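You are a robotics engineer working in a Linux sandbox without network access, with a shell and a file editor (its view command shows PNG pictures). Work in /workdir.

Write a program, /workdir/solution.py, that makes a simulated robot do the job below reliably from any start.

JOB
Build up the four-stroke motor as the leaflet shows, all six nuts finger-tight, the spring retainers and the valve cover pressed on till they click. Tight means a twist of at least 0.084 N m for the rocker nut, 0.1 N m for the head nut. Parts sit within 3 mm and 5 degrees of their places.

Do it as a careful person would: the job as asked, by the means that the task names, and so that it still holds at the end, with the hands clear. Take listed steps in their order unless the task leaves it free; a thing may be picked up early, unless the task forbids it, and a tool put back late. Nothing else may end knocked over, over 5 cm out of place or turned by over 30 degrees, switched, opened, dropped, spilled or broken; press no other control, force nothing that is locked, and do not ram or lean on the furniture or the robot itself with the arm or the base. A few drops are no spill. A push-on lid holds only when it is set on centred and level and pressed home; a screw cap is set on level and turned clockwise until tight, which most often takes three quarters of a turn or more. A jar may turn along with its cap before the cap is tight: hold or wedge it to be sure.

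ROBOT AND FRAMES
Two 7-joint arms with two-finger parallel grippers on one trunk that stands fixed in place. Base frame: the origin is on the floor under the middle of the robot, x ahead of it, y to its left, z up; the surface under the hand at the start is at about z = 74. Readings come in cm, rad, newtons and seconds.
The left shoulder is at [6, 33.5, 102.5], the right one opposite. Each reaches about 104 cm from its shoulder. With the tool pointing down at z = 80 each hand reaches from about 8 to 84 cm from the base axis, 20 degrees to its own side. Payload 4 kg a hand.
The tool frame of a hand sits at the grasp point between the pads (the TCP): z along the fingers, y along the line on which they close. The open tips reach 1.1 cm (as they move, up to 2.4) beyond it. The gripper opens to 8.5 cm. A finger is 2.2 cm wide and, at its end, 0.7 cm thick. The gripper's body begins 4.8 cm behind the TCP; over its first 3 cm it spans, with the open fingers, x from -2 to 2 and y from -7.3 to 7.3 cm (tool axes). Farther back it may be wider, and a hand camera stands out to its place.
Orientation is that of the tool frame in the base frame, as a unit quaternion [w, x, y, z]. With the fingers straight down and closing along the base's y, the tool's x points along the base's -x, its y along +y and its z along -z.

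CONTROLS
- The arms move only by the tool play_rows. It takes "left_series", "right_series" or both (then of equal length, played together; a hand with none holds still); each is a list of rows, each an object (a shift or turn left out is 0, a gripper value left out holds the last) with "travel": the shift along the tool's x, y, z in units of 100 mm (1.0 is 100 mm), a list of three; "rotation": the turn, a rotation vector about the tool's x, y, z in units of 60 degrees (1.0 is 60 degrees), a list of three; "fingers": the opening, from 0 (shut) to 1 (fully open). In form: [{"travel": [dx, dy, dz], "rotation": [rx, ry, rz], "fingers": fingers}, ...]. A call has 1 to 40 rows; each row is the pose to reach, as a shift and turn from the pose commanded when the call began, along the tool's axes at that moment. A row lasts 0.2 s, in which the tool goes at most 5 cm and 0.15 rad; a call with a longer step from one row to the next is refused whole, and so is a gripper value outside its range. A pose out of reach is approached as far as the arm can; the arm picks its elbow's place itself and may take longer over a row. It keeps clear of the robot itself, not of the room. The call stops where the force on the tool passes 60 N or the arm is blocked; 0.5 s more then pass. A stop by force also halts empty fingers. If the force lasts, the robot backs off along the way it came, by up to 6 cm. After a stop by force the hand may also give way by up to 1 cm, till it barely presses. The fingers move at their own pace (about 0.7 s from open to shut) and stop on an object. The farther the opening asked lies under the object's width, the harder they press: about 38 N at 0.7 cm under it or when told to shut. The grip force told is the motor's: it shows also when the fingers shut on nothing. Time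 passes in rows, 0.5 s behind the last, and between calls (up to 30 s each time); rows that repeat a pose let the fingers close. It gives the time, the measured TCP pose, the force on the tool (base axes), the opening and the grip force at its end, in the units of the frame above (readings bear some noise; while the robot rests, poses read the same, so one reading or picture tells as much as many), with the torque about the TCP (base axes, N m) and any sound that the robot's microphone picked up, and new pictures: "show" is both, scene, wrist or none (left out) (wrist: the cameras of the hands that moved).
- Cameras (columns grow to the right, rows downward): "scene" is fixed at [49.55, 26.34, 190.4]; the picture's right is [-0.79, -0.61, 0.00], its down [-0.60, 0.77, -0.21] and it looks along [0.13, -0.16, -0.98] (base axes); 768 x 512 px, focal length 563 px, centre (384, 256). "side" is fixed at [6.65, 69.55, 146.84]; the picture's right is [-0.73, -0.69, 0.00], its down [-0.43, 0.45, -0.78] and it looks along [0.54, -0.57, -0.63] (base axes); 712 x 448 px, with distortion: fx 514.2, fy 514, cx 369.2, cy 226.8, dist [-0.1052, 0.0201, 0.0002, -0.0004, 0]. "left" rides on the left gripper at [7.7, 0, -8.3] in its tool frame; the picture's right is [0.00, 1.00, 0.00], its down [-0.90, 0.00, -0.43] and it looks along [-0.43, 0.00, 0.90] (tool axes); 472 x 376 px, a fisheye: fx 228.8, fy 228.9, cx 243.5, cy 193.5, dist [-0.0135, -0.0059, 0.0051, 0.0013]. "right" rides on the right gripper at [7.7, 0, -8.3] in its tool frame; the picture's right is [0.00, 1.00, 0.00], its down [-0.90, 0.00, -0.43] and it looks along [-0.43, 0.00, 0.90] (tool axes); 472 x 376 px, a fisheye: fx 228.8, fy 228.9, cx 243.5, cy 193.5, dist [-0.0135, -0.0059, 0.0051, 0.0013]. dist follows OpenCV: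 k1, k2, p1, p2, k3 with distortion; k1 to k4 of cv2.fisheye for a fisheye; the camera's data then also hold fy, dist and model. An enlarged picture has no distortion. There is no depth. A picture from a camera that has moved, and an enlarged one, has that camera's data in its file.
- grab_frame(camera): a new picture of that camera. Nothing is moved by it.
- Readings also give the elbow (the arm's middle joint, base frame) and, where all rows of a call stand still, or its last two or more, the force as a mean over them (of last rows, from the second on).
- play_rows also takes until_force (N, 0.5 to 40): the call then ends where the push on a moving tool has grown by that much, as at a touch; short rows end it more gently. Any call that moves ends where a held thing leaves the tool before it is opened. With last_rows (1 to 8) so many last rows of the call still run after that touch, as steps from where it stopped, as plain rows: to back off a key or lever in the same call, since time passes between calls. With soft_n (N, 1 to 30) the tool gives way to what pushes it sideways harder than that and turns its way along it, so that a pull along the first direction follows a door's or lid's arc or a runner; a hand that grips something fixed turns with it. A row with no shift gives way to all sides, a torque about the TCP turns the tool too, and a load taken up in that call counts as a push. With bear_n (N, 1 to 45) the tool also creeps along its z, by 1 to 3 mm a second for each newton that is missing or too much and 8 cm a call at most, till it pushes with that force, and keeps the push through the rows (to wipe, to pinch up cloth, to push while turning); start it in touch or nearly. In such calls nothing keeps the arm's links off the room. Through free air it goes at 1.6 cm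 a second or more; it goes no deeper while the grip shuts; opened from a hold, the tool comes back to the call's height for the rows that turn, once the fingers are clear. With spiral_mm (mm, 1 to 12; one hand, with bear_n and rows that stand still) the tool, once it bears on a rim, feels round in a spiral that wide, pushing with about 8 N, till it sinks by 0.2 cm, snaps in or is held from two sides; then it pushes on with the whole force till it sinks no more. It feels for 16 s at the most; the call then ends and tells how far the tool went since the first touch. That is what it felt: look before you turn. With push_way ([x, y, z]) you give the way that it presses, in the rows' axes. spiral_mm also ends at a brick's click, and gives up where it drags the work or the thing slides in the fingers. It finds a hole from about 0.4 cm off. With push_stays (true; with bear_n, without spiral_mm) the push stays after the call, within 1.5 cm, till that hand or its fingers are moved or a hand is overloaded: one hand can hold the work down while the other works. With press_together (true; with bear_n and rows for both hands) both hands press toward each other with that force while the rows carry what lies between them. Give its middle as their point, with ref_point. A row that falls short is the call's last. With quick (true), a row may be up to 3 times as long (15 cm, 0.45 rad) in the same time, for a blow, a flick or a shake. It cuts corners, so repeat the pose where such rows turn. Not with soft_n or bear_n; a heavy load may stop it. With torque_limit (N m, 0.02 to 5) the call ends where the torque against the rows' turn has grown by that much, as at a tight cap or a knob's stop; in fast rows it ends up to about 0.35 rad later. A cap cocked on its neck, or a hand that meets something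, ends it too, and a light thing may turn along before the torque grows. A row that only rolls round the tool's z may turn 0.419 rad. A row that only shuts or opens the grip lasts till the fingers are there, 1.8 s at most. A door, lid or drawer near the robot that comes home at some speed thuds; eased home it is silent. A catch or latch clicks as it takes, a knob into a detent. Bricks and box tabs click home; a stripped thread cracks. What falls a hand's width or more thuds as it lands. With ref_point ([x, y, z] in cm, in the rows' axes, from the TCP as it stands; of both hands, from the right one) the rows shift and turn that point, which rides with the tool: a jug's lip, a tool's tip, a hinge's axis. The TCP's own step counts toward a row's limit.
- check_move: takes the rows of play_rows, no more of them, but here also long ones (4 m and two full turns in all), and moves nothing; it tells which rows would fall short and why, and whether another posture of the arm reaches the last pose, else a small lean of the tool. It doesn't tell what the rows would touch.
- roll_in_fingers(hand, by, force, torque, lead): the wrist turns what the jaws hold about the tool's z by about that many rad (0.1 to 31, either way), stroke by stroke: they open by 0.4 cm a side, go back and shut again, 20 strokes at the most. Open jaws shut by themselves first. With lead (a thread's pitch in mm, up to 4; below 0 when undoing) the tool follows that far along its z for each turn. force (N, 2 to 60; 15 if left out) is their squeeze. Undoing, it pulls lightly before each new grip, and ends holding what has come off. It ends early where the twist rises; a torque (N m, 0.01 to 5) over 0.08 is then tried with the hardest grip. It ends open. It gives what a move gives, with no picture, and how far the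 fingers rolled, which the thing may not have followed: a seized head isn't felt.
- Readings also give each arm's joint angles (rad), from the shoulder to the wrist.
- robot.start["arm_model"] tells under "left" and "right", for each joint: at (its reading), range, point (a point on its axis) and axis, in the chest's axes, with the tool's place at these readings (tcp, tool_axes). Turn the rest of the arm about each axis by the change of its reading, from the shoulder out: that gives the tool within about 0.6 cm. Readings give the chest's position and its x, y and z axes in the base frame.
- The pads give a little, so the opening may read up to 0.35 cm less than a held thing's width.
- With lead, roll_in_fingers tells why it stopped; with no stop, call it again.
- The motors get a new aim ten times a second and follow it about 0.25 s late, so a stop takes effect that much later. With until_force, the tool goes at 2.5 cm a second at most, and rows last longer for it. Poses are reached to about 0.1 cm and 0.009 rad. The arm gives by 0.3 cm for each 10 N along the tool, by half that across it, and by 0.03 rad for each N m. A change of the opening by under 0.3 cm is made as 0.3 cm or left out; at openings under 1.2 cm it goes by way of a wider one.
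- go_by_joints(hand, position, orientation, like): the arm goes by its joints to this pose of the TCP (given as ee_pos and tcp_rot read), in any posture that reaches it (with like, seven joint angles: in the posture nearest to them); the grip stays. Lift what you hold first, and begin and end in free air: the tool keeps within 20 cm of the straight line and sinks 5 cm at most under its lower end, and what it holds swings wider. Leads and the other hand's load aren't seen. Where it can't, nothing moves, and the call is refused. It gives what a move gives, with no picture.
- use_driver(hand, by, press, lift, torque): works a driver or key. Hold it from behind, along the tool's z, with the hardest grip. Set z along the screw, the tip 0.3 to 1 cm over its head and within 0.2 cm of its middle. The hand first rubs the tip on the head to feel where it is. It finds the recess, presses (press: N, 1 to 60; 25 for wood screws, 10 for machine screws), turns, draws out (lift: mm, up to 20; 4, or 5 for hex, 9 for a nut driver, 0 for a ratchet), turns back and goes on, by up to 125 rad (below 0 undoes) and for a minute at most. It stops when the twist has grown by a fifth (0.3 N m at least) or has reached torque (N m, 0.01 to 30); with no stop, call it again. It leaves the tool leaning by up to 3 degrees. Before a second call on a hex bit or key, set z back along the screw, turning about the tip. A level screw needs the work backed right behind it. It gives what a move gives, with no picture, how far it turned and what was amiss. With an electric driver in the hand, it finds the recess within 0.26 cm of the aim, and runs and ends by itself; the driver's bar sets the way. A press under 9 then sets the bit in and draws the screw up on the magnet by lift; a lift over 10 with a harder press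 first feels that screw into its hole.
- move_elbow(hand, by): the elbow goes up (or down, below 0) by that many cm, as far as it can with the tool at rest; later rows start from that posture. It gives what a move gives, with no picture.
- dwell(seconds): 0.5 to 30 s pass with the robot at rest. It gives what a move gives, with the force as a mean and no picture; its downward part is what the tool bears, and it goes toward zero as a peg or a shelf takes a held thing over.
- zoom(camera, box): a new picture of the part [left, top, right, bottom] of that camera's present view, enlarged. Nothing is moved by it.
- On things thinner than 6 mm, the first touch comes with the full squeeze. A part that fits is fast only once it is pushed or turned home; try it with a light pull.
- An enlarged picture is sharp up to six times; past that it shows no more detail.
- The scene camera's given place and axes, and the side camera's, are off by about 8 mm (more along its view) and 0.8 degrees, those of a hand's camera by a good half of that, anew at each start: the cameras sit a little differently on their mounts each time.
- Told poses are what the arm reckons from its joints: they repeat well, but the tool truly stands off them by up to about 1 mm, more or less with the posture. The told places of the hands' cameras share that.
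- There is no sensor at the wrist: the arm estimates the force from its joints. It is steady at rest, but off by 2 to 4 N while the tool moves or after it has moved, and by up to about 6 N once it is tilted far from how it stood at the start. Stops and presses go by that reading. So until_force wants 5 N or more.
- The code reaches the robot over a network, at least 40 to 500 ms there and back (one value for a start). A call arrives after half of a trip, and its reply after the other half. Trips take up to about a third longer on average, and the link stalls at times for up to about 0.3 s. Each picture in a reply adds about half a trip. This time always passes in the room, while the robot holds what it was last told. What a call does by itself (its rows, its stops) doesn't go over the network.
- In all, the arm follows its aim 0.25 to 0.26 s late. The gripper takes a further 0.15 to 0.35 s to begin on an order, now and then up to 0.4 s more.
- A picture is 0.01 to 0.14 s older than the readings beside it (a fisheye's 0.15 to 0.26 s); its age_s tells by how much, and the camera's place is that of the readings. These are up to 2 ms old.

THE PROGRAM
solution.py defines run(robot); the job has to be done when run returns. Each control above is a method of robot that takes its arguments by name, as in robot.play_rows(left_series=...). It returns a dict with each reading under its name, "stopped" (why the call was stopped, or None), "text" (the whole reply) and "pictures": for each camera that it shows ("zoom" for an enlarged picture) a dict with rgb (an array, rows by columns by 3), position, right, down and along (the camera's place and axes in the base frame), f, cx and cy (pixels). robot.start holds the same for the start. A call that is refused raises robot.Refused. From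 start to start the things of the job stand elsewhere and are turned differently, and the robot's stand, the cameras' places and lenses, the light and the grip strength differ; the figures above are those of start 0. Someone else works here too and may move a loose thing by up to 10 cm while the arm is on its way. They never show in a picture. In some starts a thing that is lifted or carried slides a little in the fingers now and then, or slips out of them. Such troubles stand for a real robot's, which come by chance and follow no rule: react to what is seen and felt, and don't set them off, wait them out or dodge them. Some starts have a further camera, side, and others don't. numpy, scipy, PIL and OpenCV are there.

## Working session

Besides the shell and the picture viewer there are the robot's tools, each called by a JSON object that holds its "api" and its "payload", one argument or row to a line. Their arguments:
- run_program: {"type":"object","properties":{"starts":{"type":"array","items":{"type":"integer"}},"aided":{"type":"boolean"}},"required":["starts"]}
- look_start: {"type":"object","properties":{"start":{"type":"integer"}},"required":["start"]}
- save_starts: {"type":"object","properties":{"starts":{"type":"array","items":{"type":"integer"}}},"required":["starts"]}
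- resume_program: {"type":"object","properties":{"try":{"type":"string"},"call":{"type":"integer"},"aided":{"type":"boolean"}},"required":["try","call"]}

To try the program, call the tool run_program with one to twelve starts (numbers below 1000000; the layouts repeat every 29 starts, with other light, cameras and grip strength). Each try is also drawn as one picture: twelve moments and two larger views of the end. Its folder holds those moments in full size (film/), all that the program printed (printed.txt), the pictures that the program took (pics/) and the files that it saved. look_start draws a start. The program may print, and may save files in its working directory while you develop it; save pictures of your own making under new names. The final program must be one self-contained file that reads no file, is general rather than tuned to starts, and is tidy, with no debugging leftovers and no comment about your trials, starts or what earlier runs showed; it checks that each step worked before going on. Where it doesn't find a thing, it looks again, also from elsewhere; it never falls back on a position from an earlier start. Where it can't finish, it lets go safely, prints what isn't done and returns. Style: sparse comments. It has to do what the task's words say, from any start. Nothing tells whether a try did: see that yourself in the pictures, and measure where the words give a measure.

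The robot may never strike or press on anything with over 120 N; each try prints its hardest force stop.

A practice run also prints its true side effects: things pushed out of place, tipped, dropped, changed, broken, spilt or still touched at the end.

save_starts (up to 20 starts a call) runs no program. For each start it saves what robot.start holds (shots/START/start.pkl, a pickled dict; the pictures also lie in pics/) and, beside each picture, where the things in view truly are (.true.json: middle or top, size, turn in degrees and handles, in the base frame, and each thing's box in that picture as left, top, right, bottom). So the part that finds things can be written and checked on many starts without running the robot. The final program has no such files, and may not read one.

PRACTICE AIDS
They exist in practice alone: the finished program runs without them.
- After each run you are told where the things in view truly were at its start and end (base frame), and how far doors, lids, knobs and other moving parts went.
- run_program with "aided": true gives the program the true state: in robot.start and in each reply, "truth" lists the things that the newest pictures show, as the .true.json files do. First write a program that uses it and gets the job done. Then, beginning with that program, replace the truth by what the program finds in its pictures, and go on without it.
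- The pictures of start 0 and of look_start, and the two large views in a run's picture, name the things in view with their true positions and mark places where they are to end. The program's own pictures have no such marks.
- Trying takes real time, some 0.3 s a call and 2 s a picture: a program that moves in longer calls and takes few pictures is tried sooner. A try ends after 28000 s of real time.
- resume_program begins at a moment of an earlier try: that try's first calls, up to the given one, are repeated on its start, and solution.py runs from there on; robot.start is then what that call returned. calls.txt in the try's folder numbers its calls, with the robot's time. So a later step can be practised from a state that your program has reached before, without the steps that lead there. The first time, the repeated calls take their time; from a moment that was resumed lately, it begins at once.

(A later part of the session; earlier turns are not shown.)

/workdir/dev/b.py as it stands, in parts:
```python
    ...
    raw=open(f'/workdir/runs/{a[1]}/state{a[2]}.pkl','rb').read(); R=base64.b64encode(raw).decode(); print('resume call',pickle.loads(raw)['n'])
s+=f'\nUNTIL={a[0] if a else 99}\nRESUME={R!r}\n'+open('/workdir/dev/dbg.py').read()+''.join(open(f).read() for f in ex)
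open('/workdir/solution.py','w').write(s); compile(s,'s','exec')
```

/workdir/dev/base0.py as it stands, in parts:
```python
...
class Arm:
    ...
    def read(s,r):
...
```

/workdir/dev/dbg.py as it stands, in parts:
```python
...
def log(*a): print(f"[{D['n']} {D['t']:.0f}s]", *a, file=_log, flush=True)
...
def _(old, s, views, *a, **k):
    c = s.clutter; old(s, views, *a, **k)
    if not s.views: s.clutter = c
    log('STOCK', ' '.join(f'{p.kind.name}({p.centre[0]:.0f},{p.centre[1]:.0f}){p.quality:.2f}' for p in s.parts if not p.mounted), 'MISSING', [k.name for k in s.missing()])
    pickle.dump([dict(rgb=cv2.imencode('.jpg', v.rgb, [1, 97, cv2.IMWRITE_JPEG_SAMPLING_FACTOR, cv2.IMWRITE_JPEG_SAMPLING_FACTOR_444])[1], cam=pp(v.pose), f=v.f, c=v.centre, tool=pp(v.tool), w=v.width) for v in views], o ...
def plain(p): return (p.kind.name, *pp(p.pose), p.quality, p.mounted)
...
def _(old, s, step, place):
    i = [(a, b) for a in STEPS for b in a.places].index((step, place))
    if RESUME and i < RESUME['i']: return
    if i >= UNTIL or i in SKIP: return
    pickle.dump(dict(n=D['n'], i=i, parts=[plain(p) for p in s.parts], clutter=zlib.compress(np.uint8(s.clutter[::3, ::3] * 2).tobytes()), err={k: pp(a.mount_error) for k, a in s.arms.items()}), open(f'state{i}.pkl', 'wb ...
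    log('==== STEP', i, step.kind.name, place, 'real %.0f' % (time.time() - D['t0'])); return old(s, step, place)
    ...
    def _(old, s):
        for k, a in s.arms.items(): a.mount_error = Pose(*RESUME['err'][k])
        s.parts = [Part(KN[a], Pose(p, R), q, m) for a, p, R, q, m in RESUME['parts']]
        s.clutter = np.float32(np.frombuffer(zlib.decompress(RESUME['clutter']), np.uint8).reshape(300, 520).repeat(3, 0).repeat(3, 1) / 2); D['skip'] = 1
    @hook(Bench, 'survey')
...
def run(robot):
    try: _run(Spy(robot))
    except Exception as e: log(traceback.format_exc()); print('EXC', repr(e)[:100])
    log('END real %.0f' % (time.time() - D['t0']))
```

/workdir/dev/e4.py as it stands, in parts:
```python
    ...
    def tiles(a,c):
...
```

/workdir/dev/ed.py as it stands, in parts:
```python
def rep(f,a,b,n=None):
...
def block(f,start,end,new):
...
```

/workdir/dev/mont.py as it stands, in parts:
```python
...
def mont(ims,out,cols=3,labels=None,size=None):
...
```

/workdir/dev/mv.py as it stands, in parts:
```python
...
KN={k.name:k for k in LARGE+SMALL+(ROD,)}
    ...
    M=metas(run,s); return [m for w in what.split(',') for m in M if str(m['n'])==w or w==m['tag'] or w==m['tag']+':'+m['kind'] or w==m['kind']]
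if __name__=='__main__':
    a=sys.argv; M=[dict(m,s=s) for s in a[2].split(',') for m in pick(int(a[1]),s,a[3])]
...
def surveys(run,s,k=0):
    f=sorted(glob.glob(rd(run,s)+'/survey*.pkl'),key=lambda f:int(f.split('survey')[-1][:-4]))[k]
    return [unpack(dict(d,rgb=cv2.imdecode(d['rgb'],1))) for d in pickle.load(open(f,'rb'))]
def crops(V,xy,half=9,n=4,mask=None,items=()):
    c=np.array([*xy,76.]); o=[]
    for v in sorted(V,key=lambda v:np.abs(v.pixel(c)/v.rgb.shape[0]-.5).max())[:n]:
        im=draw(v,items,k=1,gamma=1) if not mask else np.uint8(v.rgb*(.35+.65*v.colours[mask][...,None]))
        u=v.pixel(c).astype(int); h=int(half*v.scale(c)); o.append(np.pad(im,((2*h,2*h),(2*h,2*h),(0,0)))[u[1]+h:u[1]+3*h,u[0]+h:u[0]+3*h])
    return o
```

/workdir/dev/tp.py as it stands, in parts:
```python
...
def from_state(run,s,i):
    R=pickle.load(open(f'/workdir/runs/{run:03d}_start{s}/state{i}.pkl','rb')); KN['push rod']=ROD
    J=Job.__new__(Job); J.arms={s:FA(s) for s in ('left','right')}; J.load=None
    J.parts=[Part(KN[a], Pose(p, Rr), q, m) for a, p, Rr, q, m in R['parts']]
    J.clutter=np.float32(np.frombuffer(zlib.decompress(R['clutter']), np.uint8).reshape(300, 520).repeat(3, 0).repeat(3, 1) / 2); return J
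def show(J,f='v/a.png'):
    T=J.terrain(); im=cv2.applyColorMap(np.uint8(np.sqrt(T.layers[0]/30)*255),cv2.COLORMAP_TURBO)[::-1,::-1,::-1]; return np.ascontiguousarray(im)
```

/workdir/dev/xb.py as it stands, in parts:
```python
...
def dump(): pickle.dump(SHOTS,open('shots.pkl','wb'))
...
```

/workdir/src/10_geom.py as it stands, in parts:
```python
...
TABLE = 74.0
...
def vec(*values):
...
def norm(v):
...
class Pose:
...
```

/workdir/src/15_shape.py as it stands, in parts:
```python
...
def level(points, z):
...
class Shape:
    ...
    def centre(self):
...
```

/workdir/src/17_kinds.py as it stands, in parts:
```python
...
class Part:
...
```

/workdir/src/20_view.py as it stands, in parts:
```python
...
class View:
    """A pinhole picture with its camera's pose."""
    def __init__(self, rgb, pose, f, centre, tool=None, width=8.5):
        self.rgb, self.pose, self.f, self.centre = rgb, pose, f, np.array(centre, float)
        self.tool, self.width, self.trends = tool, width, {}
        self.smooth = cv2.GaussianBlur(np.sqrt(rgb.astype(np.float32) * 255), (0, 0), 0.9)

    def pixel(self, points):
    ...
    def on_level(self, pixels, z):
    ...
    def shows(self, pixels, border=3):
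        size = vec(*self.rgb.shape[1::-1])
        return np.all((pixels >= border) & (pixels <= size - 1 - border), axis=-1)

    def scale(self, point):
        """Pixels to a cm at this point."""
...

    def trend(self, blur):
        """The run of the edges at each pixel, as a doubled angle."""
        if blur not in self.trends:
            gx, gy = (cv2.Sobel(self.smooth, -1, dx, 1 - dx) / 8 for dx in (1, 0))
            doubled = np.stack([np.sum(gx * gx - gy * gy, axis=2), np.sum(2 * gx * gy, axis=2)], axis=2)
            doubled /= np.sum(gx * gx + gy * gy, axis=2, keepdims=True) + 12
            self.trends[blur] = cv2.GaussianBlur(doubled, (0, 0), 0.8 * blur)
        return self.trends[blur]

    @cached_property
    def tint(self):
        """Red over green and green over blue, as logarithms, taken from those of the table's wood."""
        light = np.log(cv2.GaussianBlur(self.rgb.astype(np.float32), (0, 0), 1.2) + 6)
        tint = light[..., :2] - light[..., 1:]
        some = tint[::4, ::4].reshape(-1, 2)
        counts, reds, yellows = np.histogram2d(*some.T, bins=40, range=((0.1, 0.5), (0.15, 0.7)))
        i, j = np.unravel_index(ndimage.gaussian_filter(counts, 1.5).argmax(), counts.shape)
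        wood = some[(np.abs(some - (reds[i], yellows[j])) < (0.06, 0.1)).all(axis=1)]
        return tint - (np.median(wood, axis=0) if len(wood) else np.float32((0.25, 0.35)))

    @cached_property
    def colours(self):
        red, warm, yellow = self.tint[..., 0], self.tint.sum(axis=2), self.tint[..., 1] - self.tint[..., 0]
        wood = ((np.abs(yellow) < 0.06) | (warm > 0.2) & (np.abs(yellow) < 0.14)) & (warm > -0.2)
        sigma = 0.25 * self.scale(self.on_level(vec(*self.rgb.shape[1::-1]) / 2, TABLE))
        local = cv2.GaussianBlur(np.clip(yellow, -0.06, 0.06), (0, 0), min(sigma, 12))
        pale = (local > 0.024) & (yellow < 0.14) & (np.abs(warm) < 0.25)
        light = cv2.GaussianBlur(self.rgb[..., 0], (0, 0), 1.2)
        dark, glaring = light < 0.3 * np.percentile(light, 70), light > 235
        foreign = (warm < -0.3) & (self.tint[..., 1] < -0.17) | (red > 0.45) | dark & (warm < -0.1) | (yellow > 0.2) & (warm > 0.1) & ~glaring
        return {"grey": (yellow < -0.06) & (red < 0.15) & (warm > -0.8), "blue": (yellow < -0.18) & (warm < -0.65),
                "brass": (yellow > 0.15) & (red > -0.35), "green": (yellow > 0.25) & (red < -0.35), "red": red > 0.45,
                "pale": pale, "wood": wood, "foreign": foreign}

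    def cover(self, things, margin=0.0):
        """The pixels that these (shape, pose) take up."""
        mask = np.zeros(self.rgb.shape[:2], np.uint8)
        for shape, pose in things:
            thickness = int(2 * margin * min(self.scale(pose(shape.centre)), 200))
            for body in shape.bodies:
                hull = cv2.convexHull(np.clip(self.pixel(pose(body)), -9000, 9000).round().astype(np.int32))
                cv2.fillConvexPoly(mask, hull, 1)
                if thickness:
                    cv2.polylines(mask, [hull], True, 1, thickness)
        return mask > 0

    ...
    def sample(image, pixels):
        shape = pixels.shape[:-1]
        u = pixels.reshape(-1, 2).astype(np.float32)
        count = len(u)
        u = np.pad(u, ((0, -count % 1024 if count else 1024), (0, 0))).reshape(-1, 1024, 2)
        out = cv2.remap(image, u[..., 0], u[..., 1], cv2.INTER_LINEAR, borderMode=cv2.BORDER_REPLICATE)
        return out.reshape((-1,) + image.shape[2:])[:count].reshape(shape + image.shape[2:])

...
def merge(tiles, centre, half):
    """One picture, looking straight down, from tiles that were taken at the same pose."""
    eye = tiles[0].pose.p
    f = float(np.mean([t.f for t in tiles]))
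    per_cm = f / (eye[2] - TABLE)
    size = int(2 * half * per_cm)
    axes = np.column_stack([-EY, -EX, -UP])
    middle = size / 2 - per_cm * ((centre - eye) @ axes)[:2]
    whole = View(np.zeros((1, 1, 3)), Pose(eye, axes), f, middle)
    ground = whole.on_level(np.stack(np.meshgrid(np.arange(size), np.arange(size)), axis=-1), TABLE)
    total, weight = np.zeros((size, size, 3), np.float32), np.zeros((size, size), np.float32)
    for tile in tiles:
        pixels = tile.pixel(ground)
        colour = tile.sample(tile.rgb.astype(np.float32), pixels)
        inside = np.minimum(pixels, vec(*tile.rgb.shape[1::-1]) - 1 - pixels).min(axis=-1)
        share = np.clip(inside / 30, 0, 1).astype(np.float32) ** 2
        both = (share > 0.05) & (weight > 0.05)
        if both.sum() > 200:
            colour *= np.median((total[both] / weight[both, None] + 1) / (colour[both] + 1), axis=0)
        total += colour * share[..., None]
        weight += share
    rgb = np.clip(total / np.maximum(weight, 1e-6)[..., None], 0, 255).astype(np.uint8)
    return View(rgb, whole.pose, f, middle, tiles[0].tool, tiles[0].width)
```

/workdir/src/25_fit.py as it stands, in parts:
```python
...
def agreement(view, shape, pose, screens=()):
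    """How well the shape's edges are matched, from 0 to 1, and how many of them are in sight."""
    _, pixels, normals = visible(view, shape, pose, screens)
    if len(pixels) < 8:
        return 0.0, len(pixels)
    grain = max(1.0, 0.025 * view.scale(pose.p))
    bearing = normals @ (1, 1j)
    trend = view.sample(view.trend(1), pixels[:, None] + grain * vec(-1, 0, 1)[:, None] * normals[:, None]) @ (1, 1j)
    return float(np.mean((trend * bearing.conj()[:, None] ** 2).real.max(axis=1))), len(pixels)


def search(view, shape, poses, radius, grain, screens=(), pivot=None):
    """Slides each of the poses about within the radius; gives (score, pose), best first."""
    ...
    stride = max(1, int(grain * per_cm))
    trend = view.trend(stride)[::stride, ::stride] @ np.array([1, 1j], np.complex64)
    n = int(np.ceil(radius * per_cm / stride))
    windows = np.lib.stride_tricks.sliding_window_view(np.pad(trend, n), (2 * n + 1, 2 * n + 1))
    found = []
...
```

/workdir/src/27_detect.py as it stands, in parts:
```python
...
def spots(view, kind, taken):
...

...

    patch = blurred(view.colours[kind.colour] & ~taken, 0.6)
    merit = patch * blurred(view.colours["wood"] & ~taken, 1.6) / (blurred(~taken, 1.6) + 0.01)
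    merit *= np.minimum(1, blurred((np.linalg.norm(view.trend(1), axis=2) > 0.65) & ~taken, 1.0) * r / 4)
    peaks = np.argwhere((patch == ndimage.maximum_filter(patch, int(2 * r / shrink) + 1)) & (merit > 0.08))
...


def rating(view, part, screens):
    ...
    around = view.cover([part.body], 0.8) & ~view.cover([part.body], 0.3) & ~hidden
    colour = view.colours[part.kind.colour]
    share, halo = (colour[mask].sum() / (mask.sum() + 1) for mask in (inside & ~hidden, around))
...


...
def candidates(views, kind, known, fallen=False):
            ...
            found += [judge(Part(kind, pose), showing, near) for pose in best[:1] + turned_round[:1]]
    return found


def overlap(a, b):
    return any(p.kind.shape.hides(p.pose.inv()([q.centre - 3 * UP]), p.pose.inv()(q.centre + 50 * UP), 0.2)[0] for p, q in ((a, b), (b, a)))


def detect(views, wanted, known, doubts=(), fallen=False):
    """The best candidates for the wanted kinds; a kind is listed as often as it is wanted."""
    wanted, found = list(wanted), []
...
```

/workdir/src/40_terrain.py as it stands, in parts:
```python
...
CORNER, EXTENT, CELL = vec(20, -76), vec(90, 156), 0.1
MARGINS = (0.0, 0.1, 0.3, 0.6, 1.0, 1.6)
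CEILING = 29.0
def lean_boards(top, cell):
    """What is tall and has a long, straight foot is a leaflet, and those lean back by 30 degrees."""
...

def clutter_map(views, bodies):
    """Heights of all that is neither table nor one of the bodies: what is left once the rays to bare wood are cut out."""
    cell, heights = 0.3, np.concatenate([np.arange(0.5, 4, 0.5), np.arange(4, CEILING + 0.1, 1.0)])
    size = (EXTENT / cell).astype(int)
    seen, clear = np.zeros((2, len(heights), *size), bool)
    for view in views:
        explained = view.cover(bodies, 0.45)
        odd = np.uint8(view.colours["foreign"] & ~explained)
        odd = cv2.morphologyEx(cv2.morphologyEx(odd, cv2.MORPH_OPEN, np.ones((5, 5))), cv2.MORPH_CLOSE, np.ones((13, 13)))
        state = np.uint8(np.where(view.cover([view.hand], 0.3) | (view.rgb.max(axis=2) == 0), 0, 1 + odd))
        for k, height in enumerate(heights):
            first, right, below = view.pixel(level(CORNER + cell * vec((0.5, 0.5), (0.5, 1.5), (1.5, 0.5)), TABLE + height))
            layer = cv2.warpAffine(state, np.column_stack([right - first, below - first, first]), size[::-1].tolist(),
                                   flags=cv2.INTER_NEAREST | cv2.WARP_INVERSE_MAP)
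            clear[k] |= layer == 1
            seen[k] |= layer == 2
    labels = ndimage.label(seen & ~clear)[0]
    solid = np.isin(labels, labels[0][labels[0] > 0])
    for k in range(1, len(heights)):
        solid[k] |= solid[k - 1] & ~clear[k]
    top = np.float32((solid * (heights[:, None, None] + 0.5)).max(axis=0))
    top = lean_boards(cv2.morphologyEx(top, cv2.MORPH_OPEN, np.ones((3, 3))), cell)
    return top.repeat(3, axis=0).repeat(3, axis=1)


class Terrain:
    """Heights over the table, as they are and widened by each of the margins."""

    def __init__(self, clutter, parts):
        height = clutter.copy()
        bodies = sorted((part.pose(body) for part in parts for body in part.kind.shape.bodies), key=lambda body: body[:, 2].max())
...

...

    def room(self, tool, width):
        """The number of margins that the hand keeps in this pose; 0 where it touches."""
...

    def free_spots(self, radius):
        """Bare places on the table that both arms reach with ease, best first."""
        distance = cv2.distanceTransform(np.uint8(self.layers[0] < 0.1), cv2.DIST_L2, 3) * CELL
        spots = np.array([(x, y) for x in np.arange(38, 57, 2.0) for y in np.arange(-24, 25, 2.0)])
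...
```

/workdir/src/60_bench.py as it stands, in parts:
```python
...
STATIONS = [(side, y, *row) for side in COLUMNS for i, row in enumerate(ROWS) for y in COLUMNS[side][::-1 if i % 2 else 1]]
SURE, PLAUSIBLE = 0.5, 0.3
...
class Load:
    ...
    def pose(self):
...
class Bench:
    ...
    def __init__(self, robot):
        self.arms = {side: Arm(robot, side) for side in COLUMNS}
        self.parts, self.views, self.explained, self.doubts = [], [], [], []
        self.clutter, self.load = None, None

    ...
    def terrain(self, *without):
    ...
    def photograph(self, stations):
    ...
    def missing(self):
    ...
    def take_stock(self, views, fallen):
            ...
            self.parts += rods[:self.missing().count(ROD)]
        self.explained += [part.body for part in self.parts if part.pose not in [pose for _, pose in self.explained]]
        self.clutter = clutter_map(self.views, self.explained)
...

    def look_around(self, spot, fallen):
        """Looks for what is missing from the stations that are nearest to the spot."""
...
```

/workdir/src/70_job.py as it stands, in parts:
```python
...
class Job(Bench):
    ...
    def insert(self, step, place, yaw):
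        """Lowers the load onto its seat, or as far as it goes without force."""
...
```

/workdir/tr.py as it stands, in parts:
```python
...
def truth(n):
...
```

```bash
cd /workdir
cat > /tmp/e.py <<'E'
import sys; sys.path.insert(0,'/workdir/dev')
from ed import *
f='20_view.py'
rep(f,'''        self.tool, self.width, self.trends = tool, width, {}
        self.smooth = cv2.GaussianBlur(np.sqrt(rgb.astype(np.float32) * 255), (0, 0), 0.9)
''','''        self.tool, self.width, self.size = tool, width, vec(*rgb.shape[1::-1])
''')
rep(f,'''        size = vec(*self.rgb.shape[1::-1])
        return np.all((pixels >= border) & (pixels <= size - 1 - border), axis=-1)''','''        return np.all((pixels >= border) & (pixels <= self.size - 1 - border), axis=-1)''')
block(f,'    def trend(self, blur)','    def tint(self)','''    @cached_property
    def smooth(self):
        """The picture, evened out, in hundredths."""
        return np.int16(cv2.GaussianBlur(100 * np.sqrt(self.rgb * np.float32(255)), (0, 0), 0.9))

    @cached_property
    def trend(self):
        """The run of the edges at each pixel, as a doubled angle, in hundredths."""
        gx, gy = (cv2.Sobel(self.smooth, cv2.CV_32F, dx, 1 - dx, scale=1 / 800) for dx in (1, 0))
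        xx, yy, xy = (np.einsum("ijk,ijk->ij", a, b) for a, b in ((gx, gx), (gy, gy), (gx, gy)))
        doubled = np.dstack([xx - yy, 2 * xy]) / (xx + yy + 12)[..., None]
        return np.int16(np.round(100 * cv2.GaussianBlur(doubled, (0, 0), 0.8)))

''')
block(f,'    @cached_property\n    def colours','    def cover(','''    @cached_property
    def masks(self):
        red, green = cv2.split(self.tint())
        warm, yellow = red + green, green - red
        wood = ((np.abs(yellow) < 0.06) | (warm > 0.2) & (np.abs(yellow) < 0.14)) & (warm > -0.2)
        sigma = 0.25 * self.scale(self.on_level(self.size / 2, TABLE))
        local = cv2.GaussianBlur(np.clip(yellow, -0.06, 0.06), (0, 0), min(sigma, 12))
        pale = (local > 0.024) & (yellow < 0.14) & (np.abs(warm) < 0.25)
        light = cv2.GaussianBlur(self.rgb[..., 0], (0, 0), 1.2)
        dark, glaring = light < 0.3 * np.percentile(light[::4, ::4], 70), light > 235
        foreign = (warm < -0.3) & (green < -0.17) | (red > 0.45) | dark & (warm < -0.1) | (yellow > 0.2) & (warm > 0.1) & ~glaring
        masks = {"grey": (yellow < -0.06) & (red < 0.15) & (warm > -0.8), "blue": (yellow < -0.18) & (warm < -0.65),
                 "brass": (yellow > 0.15) & (red > -0.35), "green": (yellow > 0.25) & (red < -0.35), "red": red > 0.45,
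                 "pale": pale, "wood": wood, "foreign": foreign, "crisp": np.hypot(*cv2.split(self.trend)) > 65}
        return {name: np.packbits(mask, axis=1) for name, mask in masks.items()}

    def mask(self, name):
        return np.unpackbits(self.masks[name], axis=1, count=self.rgb.shape[1]).view(bool)

''')
rep(f,"return out.reshape((-1,) + image.shape[2:])[:count].reshape(shape + image.shape[2:])","return out.reshape(-1, image.shape[2])[:count].reshape(*shape, image.shape[2]) / np.float32(100)")
block(f,'    whole = View(','    return View(rgb, whole','''    whole = View(np.zeros((size, size, 3), np.uint8), Pose(eye, axes), f, middle, tiles[0].tool, tiles[0].width)
    corners = np.float32([(0, 0), (size, 0), (size, size), (0, size)])
    total, weight = np.zeros((size, size, 3), np.float32), np.zeros((size, size), np.float32)
    for tile in tiles:
        warp = cv2.getPerspectiveTransform(np.float32(tile.pixel(whole.on_level(corners, TABLE))), corners)
        inside = np.minimum.outer(*(np.minimum(np.arange(n), np.arange(n)[::-1]) for n in tile.rgb.shape[:2]))
        colour, share = (cv2.warpPerspective(np.float32(image), warp, (size, size))
                         for image in (tile.rgb, np.clip((inside - 1) / 30, 0, 1) ** 2))
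        both = (share > 0.05) & (weight > 0.05)
        if both.sum() > 200:
            colour *= np.median((total[both] / weight[both, None] + 1) / (colour[both] + 1), axis=0)
        total += colour * share[..., None]
        weight += share
    whole.rgb = np.uint8(np.minimum(total / np.maximum(weight, 1e-6)[..., None], 255))
''')
block(f,'    return View(rgb, whole',None,'    return whole\n\n\n')
f='25_fit.py'
rep(f,'view.sample(view.trend(1),','view.sample(view.trend,')
rep(f,'''    trend = view.trend(stride)[::stride, ::stride] @ np.array([1, 1j], np.complex64)
''','''    trend = cv2.GaussianBlur(view.trend, (0, 0), 0.8 * np.sqrt(stride ** 2 - 0.9))[::stride, ::stride]
    trend = (trend / np.float32(100)).view(np.complex64)[..., 0]
''')
f='27_detect.py'
rep(f,'view.colours[kind.colour]','view.mask(kind.colour)'); rep(f,'view.colours["wood"]','view.mask("wood")')
rep(f,'(np.linalg.norm(view.trend(1), axis=2) > 0.65)','view.mask("crisp")'); rep(f,'view.colours[part.kind.colour]','view.mask(part.kind.colour)')
f='40_terrain.py'
block(f,'def clutter_map','class Terrain','''def clutter_map(views, bodies):
    """Heights of all that is neither table nor one of the bodies: what is left once the rays to bare wood are cut out."""
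    cell, states = 3 * CELL, []
    for view in views:
        odd = np.uint8(view.mask("foreign") & ~view.cover(bodies, 0.45))
        odd = cv2.morphologyEx(cv2.morphologyEx(odd, cv2.MORPH_OPEN, np.ones((5, 5))), cv2.MORPH_CLOSE, np.ones((13, 13)))
        states.append((1 + odd) * ~(view.cover([view.hand], 0.3) | (view.rgb.max(axis=2) == 0)))
    top = np.zeros((EXTENT / cell).round().astype(int), np.float32)
    solid = np.ones(top.shape, bool)
    for height in [*np.arange(0.5, 4, 0.5), *np.arange(4, CEILING + 0.1)]:
        clear, seen = np.zeros((2, *top.shape), np.uint8)
        for view, state in zip(views, states):
            first, right, below = view.pixel(level(CORNER + cell * vec((0.5, 0.5), (0.5, 1.5), (1.5, 0.5)), TABLE + height))
            layer = cv2.warpAffine(state, np.column_stack([right - first, below - first, first]), top.shape[::-1],
                                   flags=cv2.INTER_NEAREST | cv2.WARP_INVERSE_MAP)
            clear |= layer == 1
            seen += layer == 2
        spread = ndimage.binary_dilation(solid, iterations=2) & (seen > 1) & (3 < height < 14)
        solid = (solid & ((seen > 0) | (height > 0.5)) | spread) & (clear == 0)
        top[solid] = height + 0.5
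    return lean_boards(cv2.morphologyEx(top, cv2.MORPH_OPEN, np.ones((3, 3))), cell)


''')
block(f,'        height = clutter.copy()','    def room(','''        height = np.int16(100 * clutter).repeat(3, axis=0).repeat(3, axis=1)
        bodies = sorted((part.pose(body) for part in parts for body in part.kind.shape.bodies), key=lambda body: body[:, 2].max())
        drawn = np.zeros_like(height)
        for body in bodies:
            outline = cv2.convexHull(np.int32(((body[:, :2] - CORNER) / CELL - 0.5)[:, ::-1] * 16))
            cv2.fillConvexPoly(drawn, outline, 100 * float(body[:, 2].max() - TABLE), shift=4)
        height = np.maximum(height, drawn)
        self.layers = [height]
        for i in range(1, round(MARGINS[-1] / CELL) + 1):
            height = cv2.dilate(height, cv2.getStructuringElement((cv2.MORPH_RECT, cv2.MORPH_CROSS)[i % 2], (3, 3)))
            if np.isclose(MARGINS, i * CELL).any():
                self.layers.append(height)

    def depth(self, points, layer):
        """How far the points would have to rise to be clear."""
        i, j = np.clip((points[:, :2] - CORNER) / CELL, 0, vec(*self.layers[0].shape) - 1).astype(int).T
        return float(np.max(self.layers[layer][i, j] / 100 + TABLE - points[:, 2]))

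''')
rep(f,'np.uint8(self.layers[0] < 0.1)','np.uint8(self.layers[0] == 0)')
f='60_bench.py'
rep(f,'''        self.parts, self.views, self.explained, self.doubts = [], [], [], []
''','''        self.parts, self.doubts = [], []
''')
block(f,'        self.explained += [part.body','    def look_around','''        return found

    def survey(self, fallen=False):
        views = self.photograph(STATIONS)
        self.parts = [part for part in self.parts if part.mounted or part.quality > SURE]
        self.take_stock(views, fallen)
        self.clutter = clutter_map(views, [part.body for part in self.parts])

''')
s=open('/workdir/dev/dbg.py').read()
s=s.replace("c = s.clutter; old(s, views, *a, **k)\n    if not s.views: s.clutter = c\n","r = old(s, views, *a, **k)\n").replace("open(f\"survey{D['n']}.pkl\", 'wb'))","open(f\"survey{D['n']}.pkl\", 'wb')); return r")
s=s.replace("s.clutter[::3, ::3] * 2","s.clutter * 2").replace(".repeat(3, 0).repeat(3, 1) / 2"," / 2")
s=s.replace("log('END real %.0f' % (time.time() - D['t0']))","import resource; log('END real %.0f cpu %.0f mem %d' % (time.time() - D['t0'], time.process_time(), resource.getrusage(0).ru_maxrss // 1024), {k: v for k, v in os.environ.items() if 'THREAD' in k})")
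open('/workdir/dev/dbg.py','w').write(s)
s=open('/workdir/dev/tp.py').read().replace(".repeat(3, 0).repeat(3, 1) / 2"," / 2").replace("T.layers[0]/30","T.layers[0]/3000"); open('/workdir/dev/tp.py','w').write(s)
s=open('/workdir/dev/mv.py').read().replace("v.colours[mask]","v.mask(mask)"); open('/workdir/dev/mv.py','w').write(s)
E
python /tmp/e.py; grep -n "cached_property" -A1 src/20_view.py | grep def; sed -i "s/J.parts,J.views,J.explained,J.doubts=\[\],V,\[\],\[\]/J.parts,J.doubts=[],[]/; s/^T=J.terrain()/J.clutter=clutter_map(V,[p.body for p in J.parts]); rss('clutter'); T=J.terrain()/" /tmp/m.py; python /tmp/m.py
```

```text
32-    def smooth(self):
37-    def trend(self):
55-    def masks(self):
import 86 peak 86 cpu 0.7
views 122 peak 122 cpu 0.7
stock 289 peak 298 cpu 21.3
[('block', [67.0, -3.0], 0.82), ('head', [43.6, 5.8], 0.71), ('gasket', [72.5, 15.7], 0.91), ('cover', [74.3, 29.4], 0.8), ('guide plate', [60.9, 14.5], 0.85), ('peg stand', [73.9, -50.5], 0.78), ('rod holder', [68.3, -24.0], 0.76), ('spring', [76.5, -27.9], 0.9), ('spring', [57.0, -33.4], 0.89), ('retainer', [75.0, -1.3], 0.85), ('rocker', [78.0, -10.4], 0.85), ('retainer', [61.9, 7.5], 0.79), ('rocker', [64.1, -15.4], 0.79), ('head nut', [53.5, -26.8], 0.66), ('head nut', [50.1, -38.1], 0.6), ('head nut', [75.2, 5.6], 0.59), ('head nut', [77.1, -22.3], 0.59), ('rocker nut', [70.7, -44.3], 0.58), ('rocker nut', [54.9, 5.4], 0.44), ('push rod', [68.9, -26.3], 0.76), ('push rod', [67.7, -21.8], 0.76)]
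clutter 290 peak 298 cpu 21.9
terrain 290 peak 298 cpu 21.9
```

```bash
cd /workdir; cat > dev/lay.py <<'E'
import sys,time,os,zlib; sys.path.insert(0,'/workdir/dev')
from mv import *
from tr import truth
from PIL import Image
cv2.setNumThreads(1)
class FA(Arm):
    def __init__(s,side):
        s.side=side; s.sign=1 if side=='left' else -1; s.shoulder=vec(6,33.54*s.sign,102.5); s.mount=Pose((7.7,0,-8.3))
def where(n):
    for d in sorted(glob.glob('/workdir/runs/*_start*')):
        r,s=int(d.split('/')[-1][:3]),int(d.split('start')[-1])
        if r>=22 and s==n and any(120<int(f.split('survey')[-1][:-4])<160 for f in glob.glob(d+'/survey*.pkl') if f[-5].isdigit()): return r,s
def have(): return [n for n in range(29) if where(n)]
def views(n): return surveys(*where(n))
def blank():
    J=Job.__new__(Job); J.arms={s:FA(s) for s in ('left','right')}; J.parts,J.doubts,J.load=[],[],None; return J
def lay(n,redo=''):
    f=f'/workdir/v/J{n}.pkl'; J=blank(); V=None
    if os.path.exists(f) and 'd' not in redo:
        P,J.clutter=pickle.load(open(f,'rb')); J.parts=[Part(KN[a],Pose(p,R),q) for a,p,R,q in P]
    else: V=views(n); J.take_stock(V,False); redo+='c'
    if 'c' in redo:
        J.clutter=clutter_map(V or views(n),[p.body for p in J.parts]); pickle.dump(([(p.kind.name,p.pose.p,p.pose.R,p.quality) for p in J.parts],J.clutter),open(f,'wb'))
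    return J
def from_state(run,s,i):
    R=pickle.load(open(f'/workdir/runs/{run:03d}_start{s}/state{i}.pkl','rb')); J=blank()
    J.parts=[Part(KN[a], Pose(p, Rr), q, m) for a, p, Rr, q, m in R['parts']]
    J.clutter=np.float32(np.frombuffer(zlib.decompress(R['clutter']), np.uint8).reshape(300, 520) / 2); return J
def show(J):
    T=J.terrain(); return np.ascontiguousarray(cv2.applyColorMap(np.uint8(np.sqrt(T.layers[0]/3000)*255),cv2.COLORMAP_TURBO)[::-1,::-1,::-1][150:800,100:1500])
def report(n,J):
    T=truth(n%29); T=T.values() if isinstance(T,dict) else T; bad=[]
    for t in T:
        d,p=min(((norm(p.centre[:2]-t['centre'][:2]),p) for p in J.parts),key=lambda x:x[0])
        if d>.7 or p.kind.name.split()[-1] not in t['name']: bad.append((t['name'],t['centre'][:2],p.kind.name,round(d,1)))
    return f"{n} missing {[k.name for k in J.missing()]} bad {bad} low {[(p.kind.name,round(p.quality,2)) for p in J.parts if p.quality<.5]}"
def sheet(ns,f='v/a.png',cols=3,k=.45):
    ims=[cv2.putText(cv2.resize(show(lay(n)),None,fx=k,fy=k,interpolation=cv2.INTER_AREA),str(n),(5,int(630*k)),0,.7,(255,255,255),2) for n in ns]; ims+=[ims[0]*0]*(-len(ims)%cols)
    Image.fromarray(np.vstack([np.hstack(ims[i:i+cols]) for i in range(0,len(ims),cols)])).save(f)
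if __name__=='__main__':
    for n in eval(sys.argv[1]): print(report(n,lay(n,sys.argv[2])),flush=True)
E
cat tr.py | head -20; export OMP_NUM_THREADS=1 OPENBLAS_NUM_THREADS=1; python dev/lay.py 'have()[::2]' d & python dev/lay.py 'have()[1::2]' d; wait; python -c "
import sys; sys.path.insert(0,'dev')
from lay import *
sheet(have())"
```

```text
import json,glob,pickle,numpy as np
def truth(n):
    T=[]
    for f in glob.glob(f'shots/{n}/pics/*.true.json'):
        for t in json.load(open(f))['things']:
            if not any(u['name']==t['name'] and u['centre']==t['centre'] for u in T): T.append(t)
    return T
1 missing [] bad [] low [('rocker nut', 0.44)]
3 missing [] bad [] low [('head nut', 0.48)]
5 missing [] bad [] low []
6 missing [] bad [] low []
7 missing [] bad [] low []
8 missing [] bad [] low []
9 missing [] bad [] low []
10 missing [] bad [] low [('rocker nut', 0.49)]
12 missing [] bad [] low [('rocker nut', 0.5)]
13 missing [] bad [] low []
14 missing [] bad [] low []
15 missing [] bad [] low [('rocker nut', 0.47)]
```

View /workdir/v/a.png

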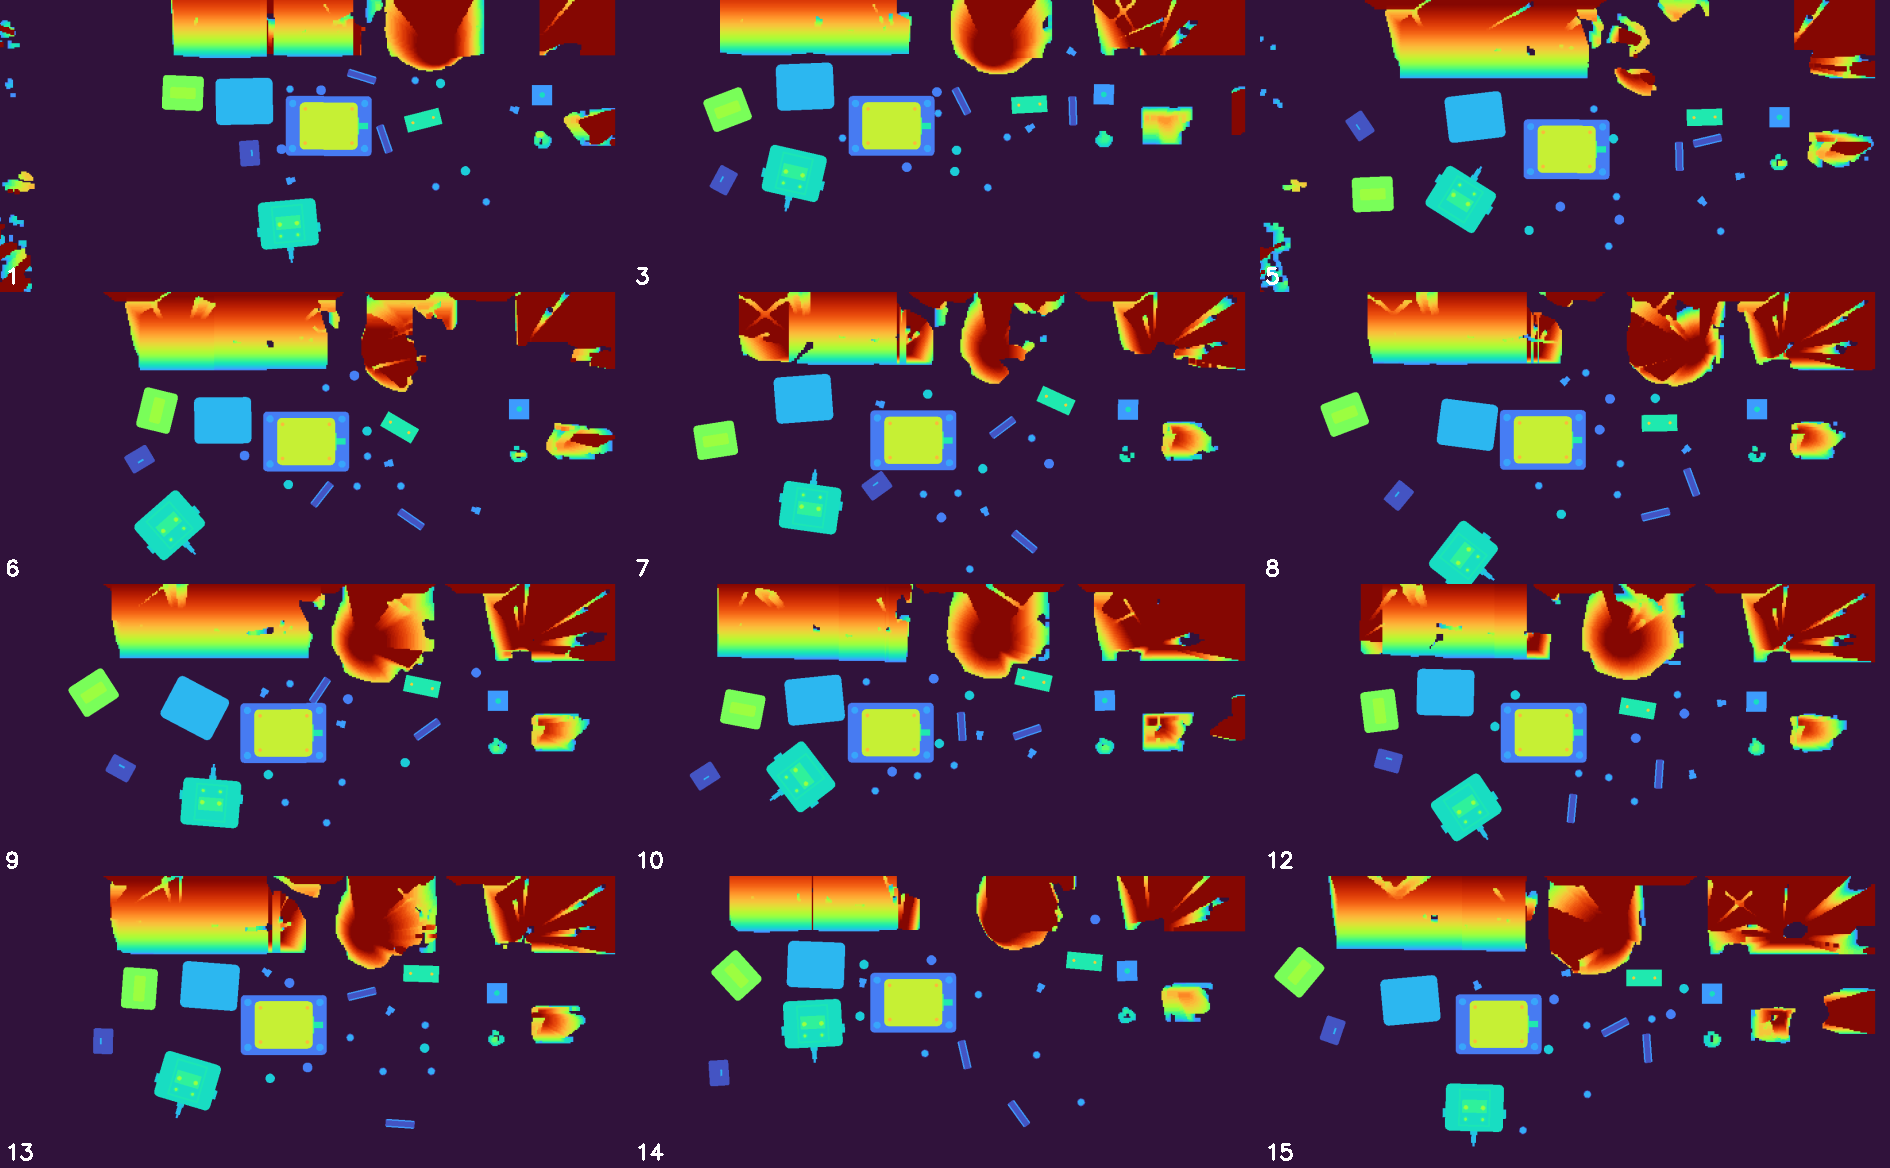

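```bash
cd /workdir; python - <<E
import sys; sys.path.insert(0,'dev')
from lay import *
ims=[]
for n in (5,6,7):
    V=views(n); V=[v for v in V if v.pose.p[0]>75 and -35<v.pose.p[1]<15]
    for v in V:
        im=v.rgb.copy(); m=np.uint8(v.mask('foreign')); c=cv2.findContours(m,cv2.RETR_LIST,cv2.CHAIN_APPROX_NONE)[0]; cv2.drawContours(im,c,-1,(255,0,255),1); ims.append(im)
mont(ims,'v/a.png',3,['']*9,440)
E
```

```text
(no output)
```

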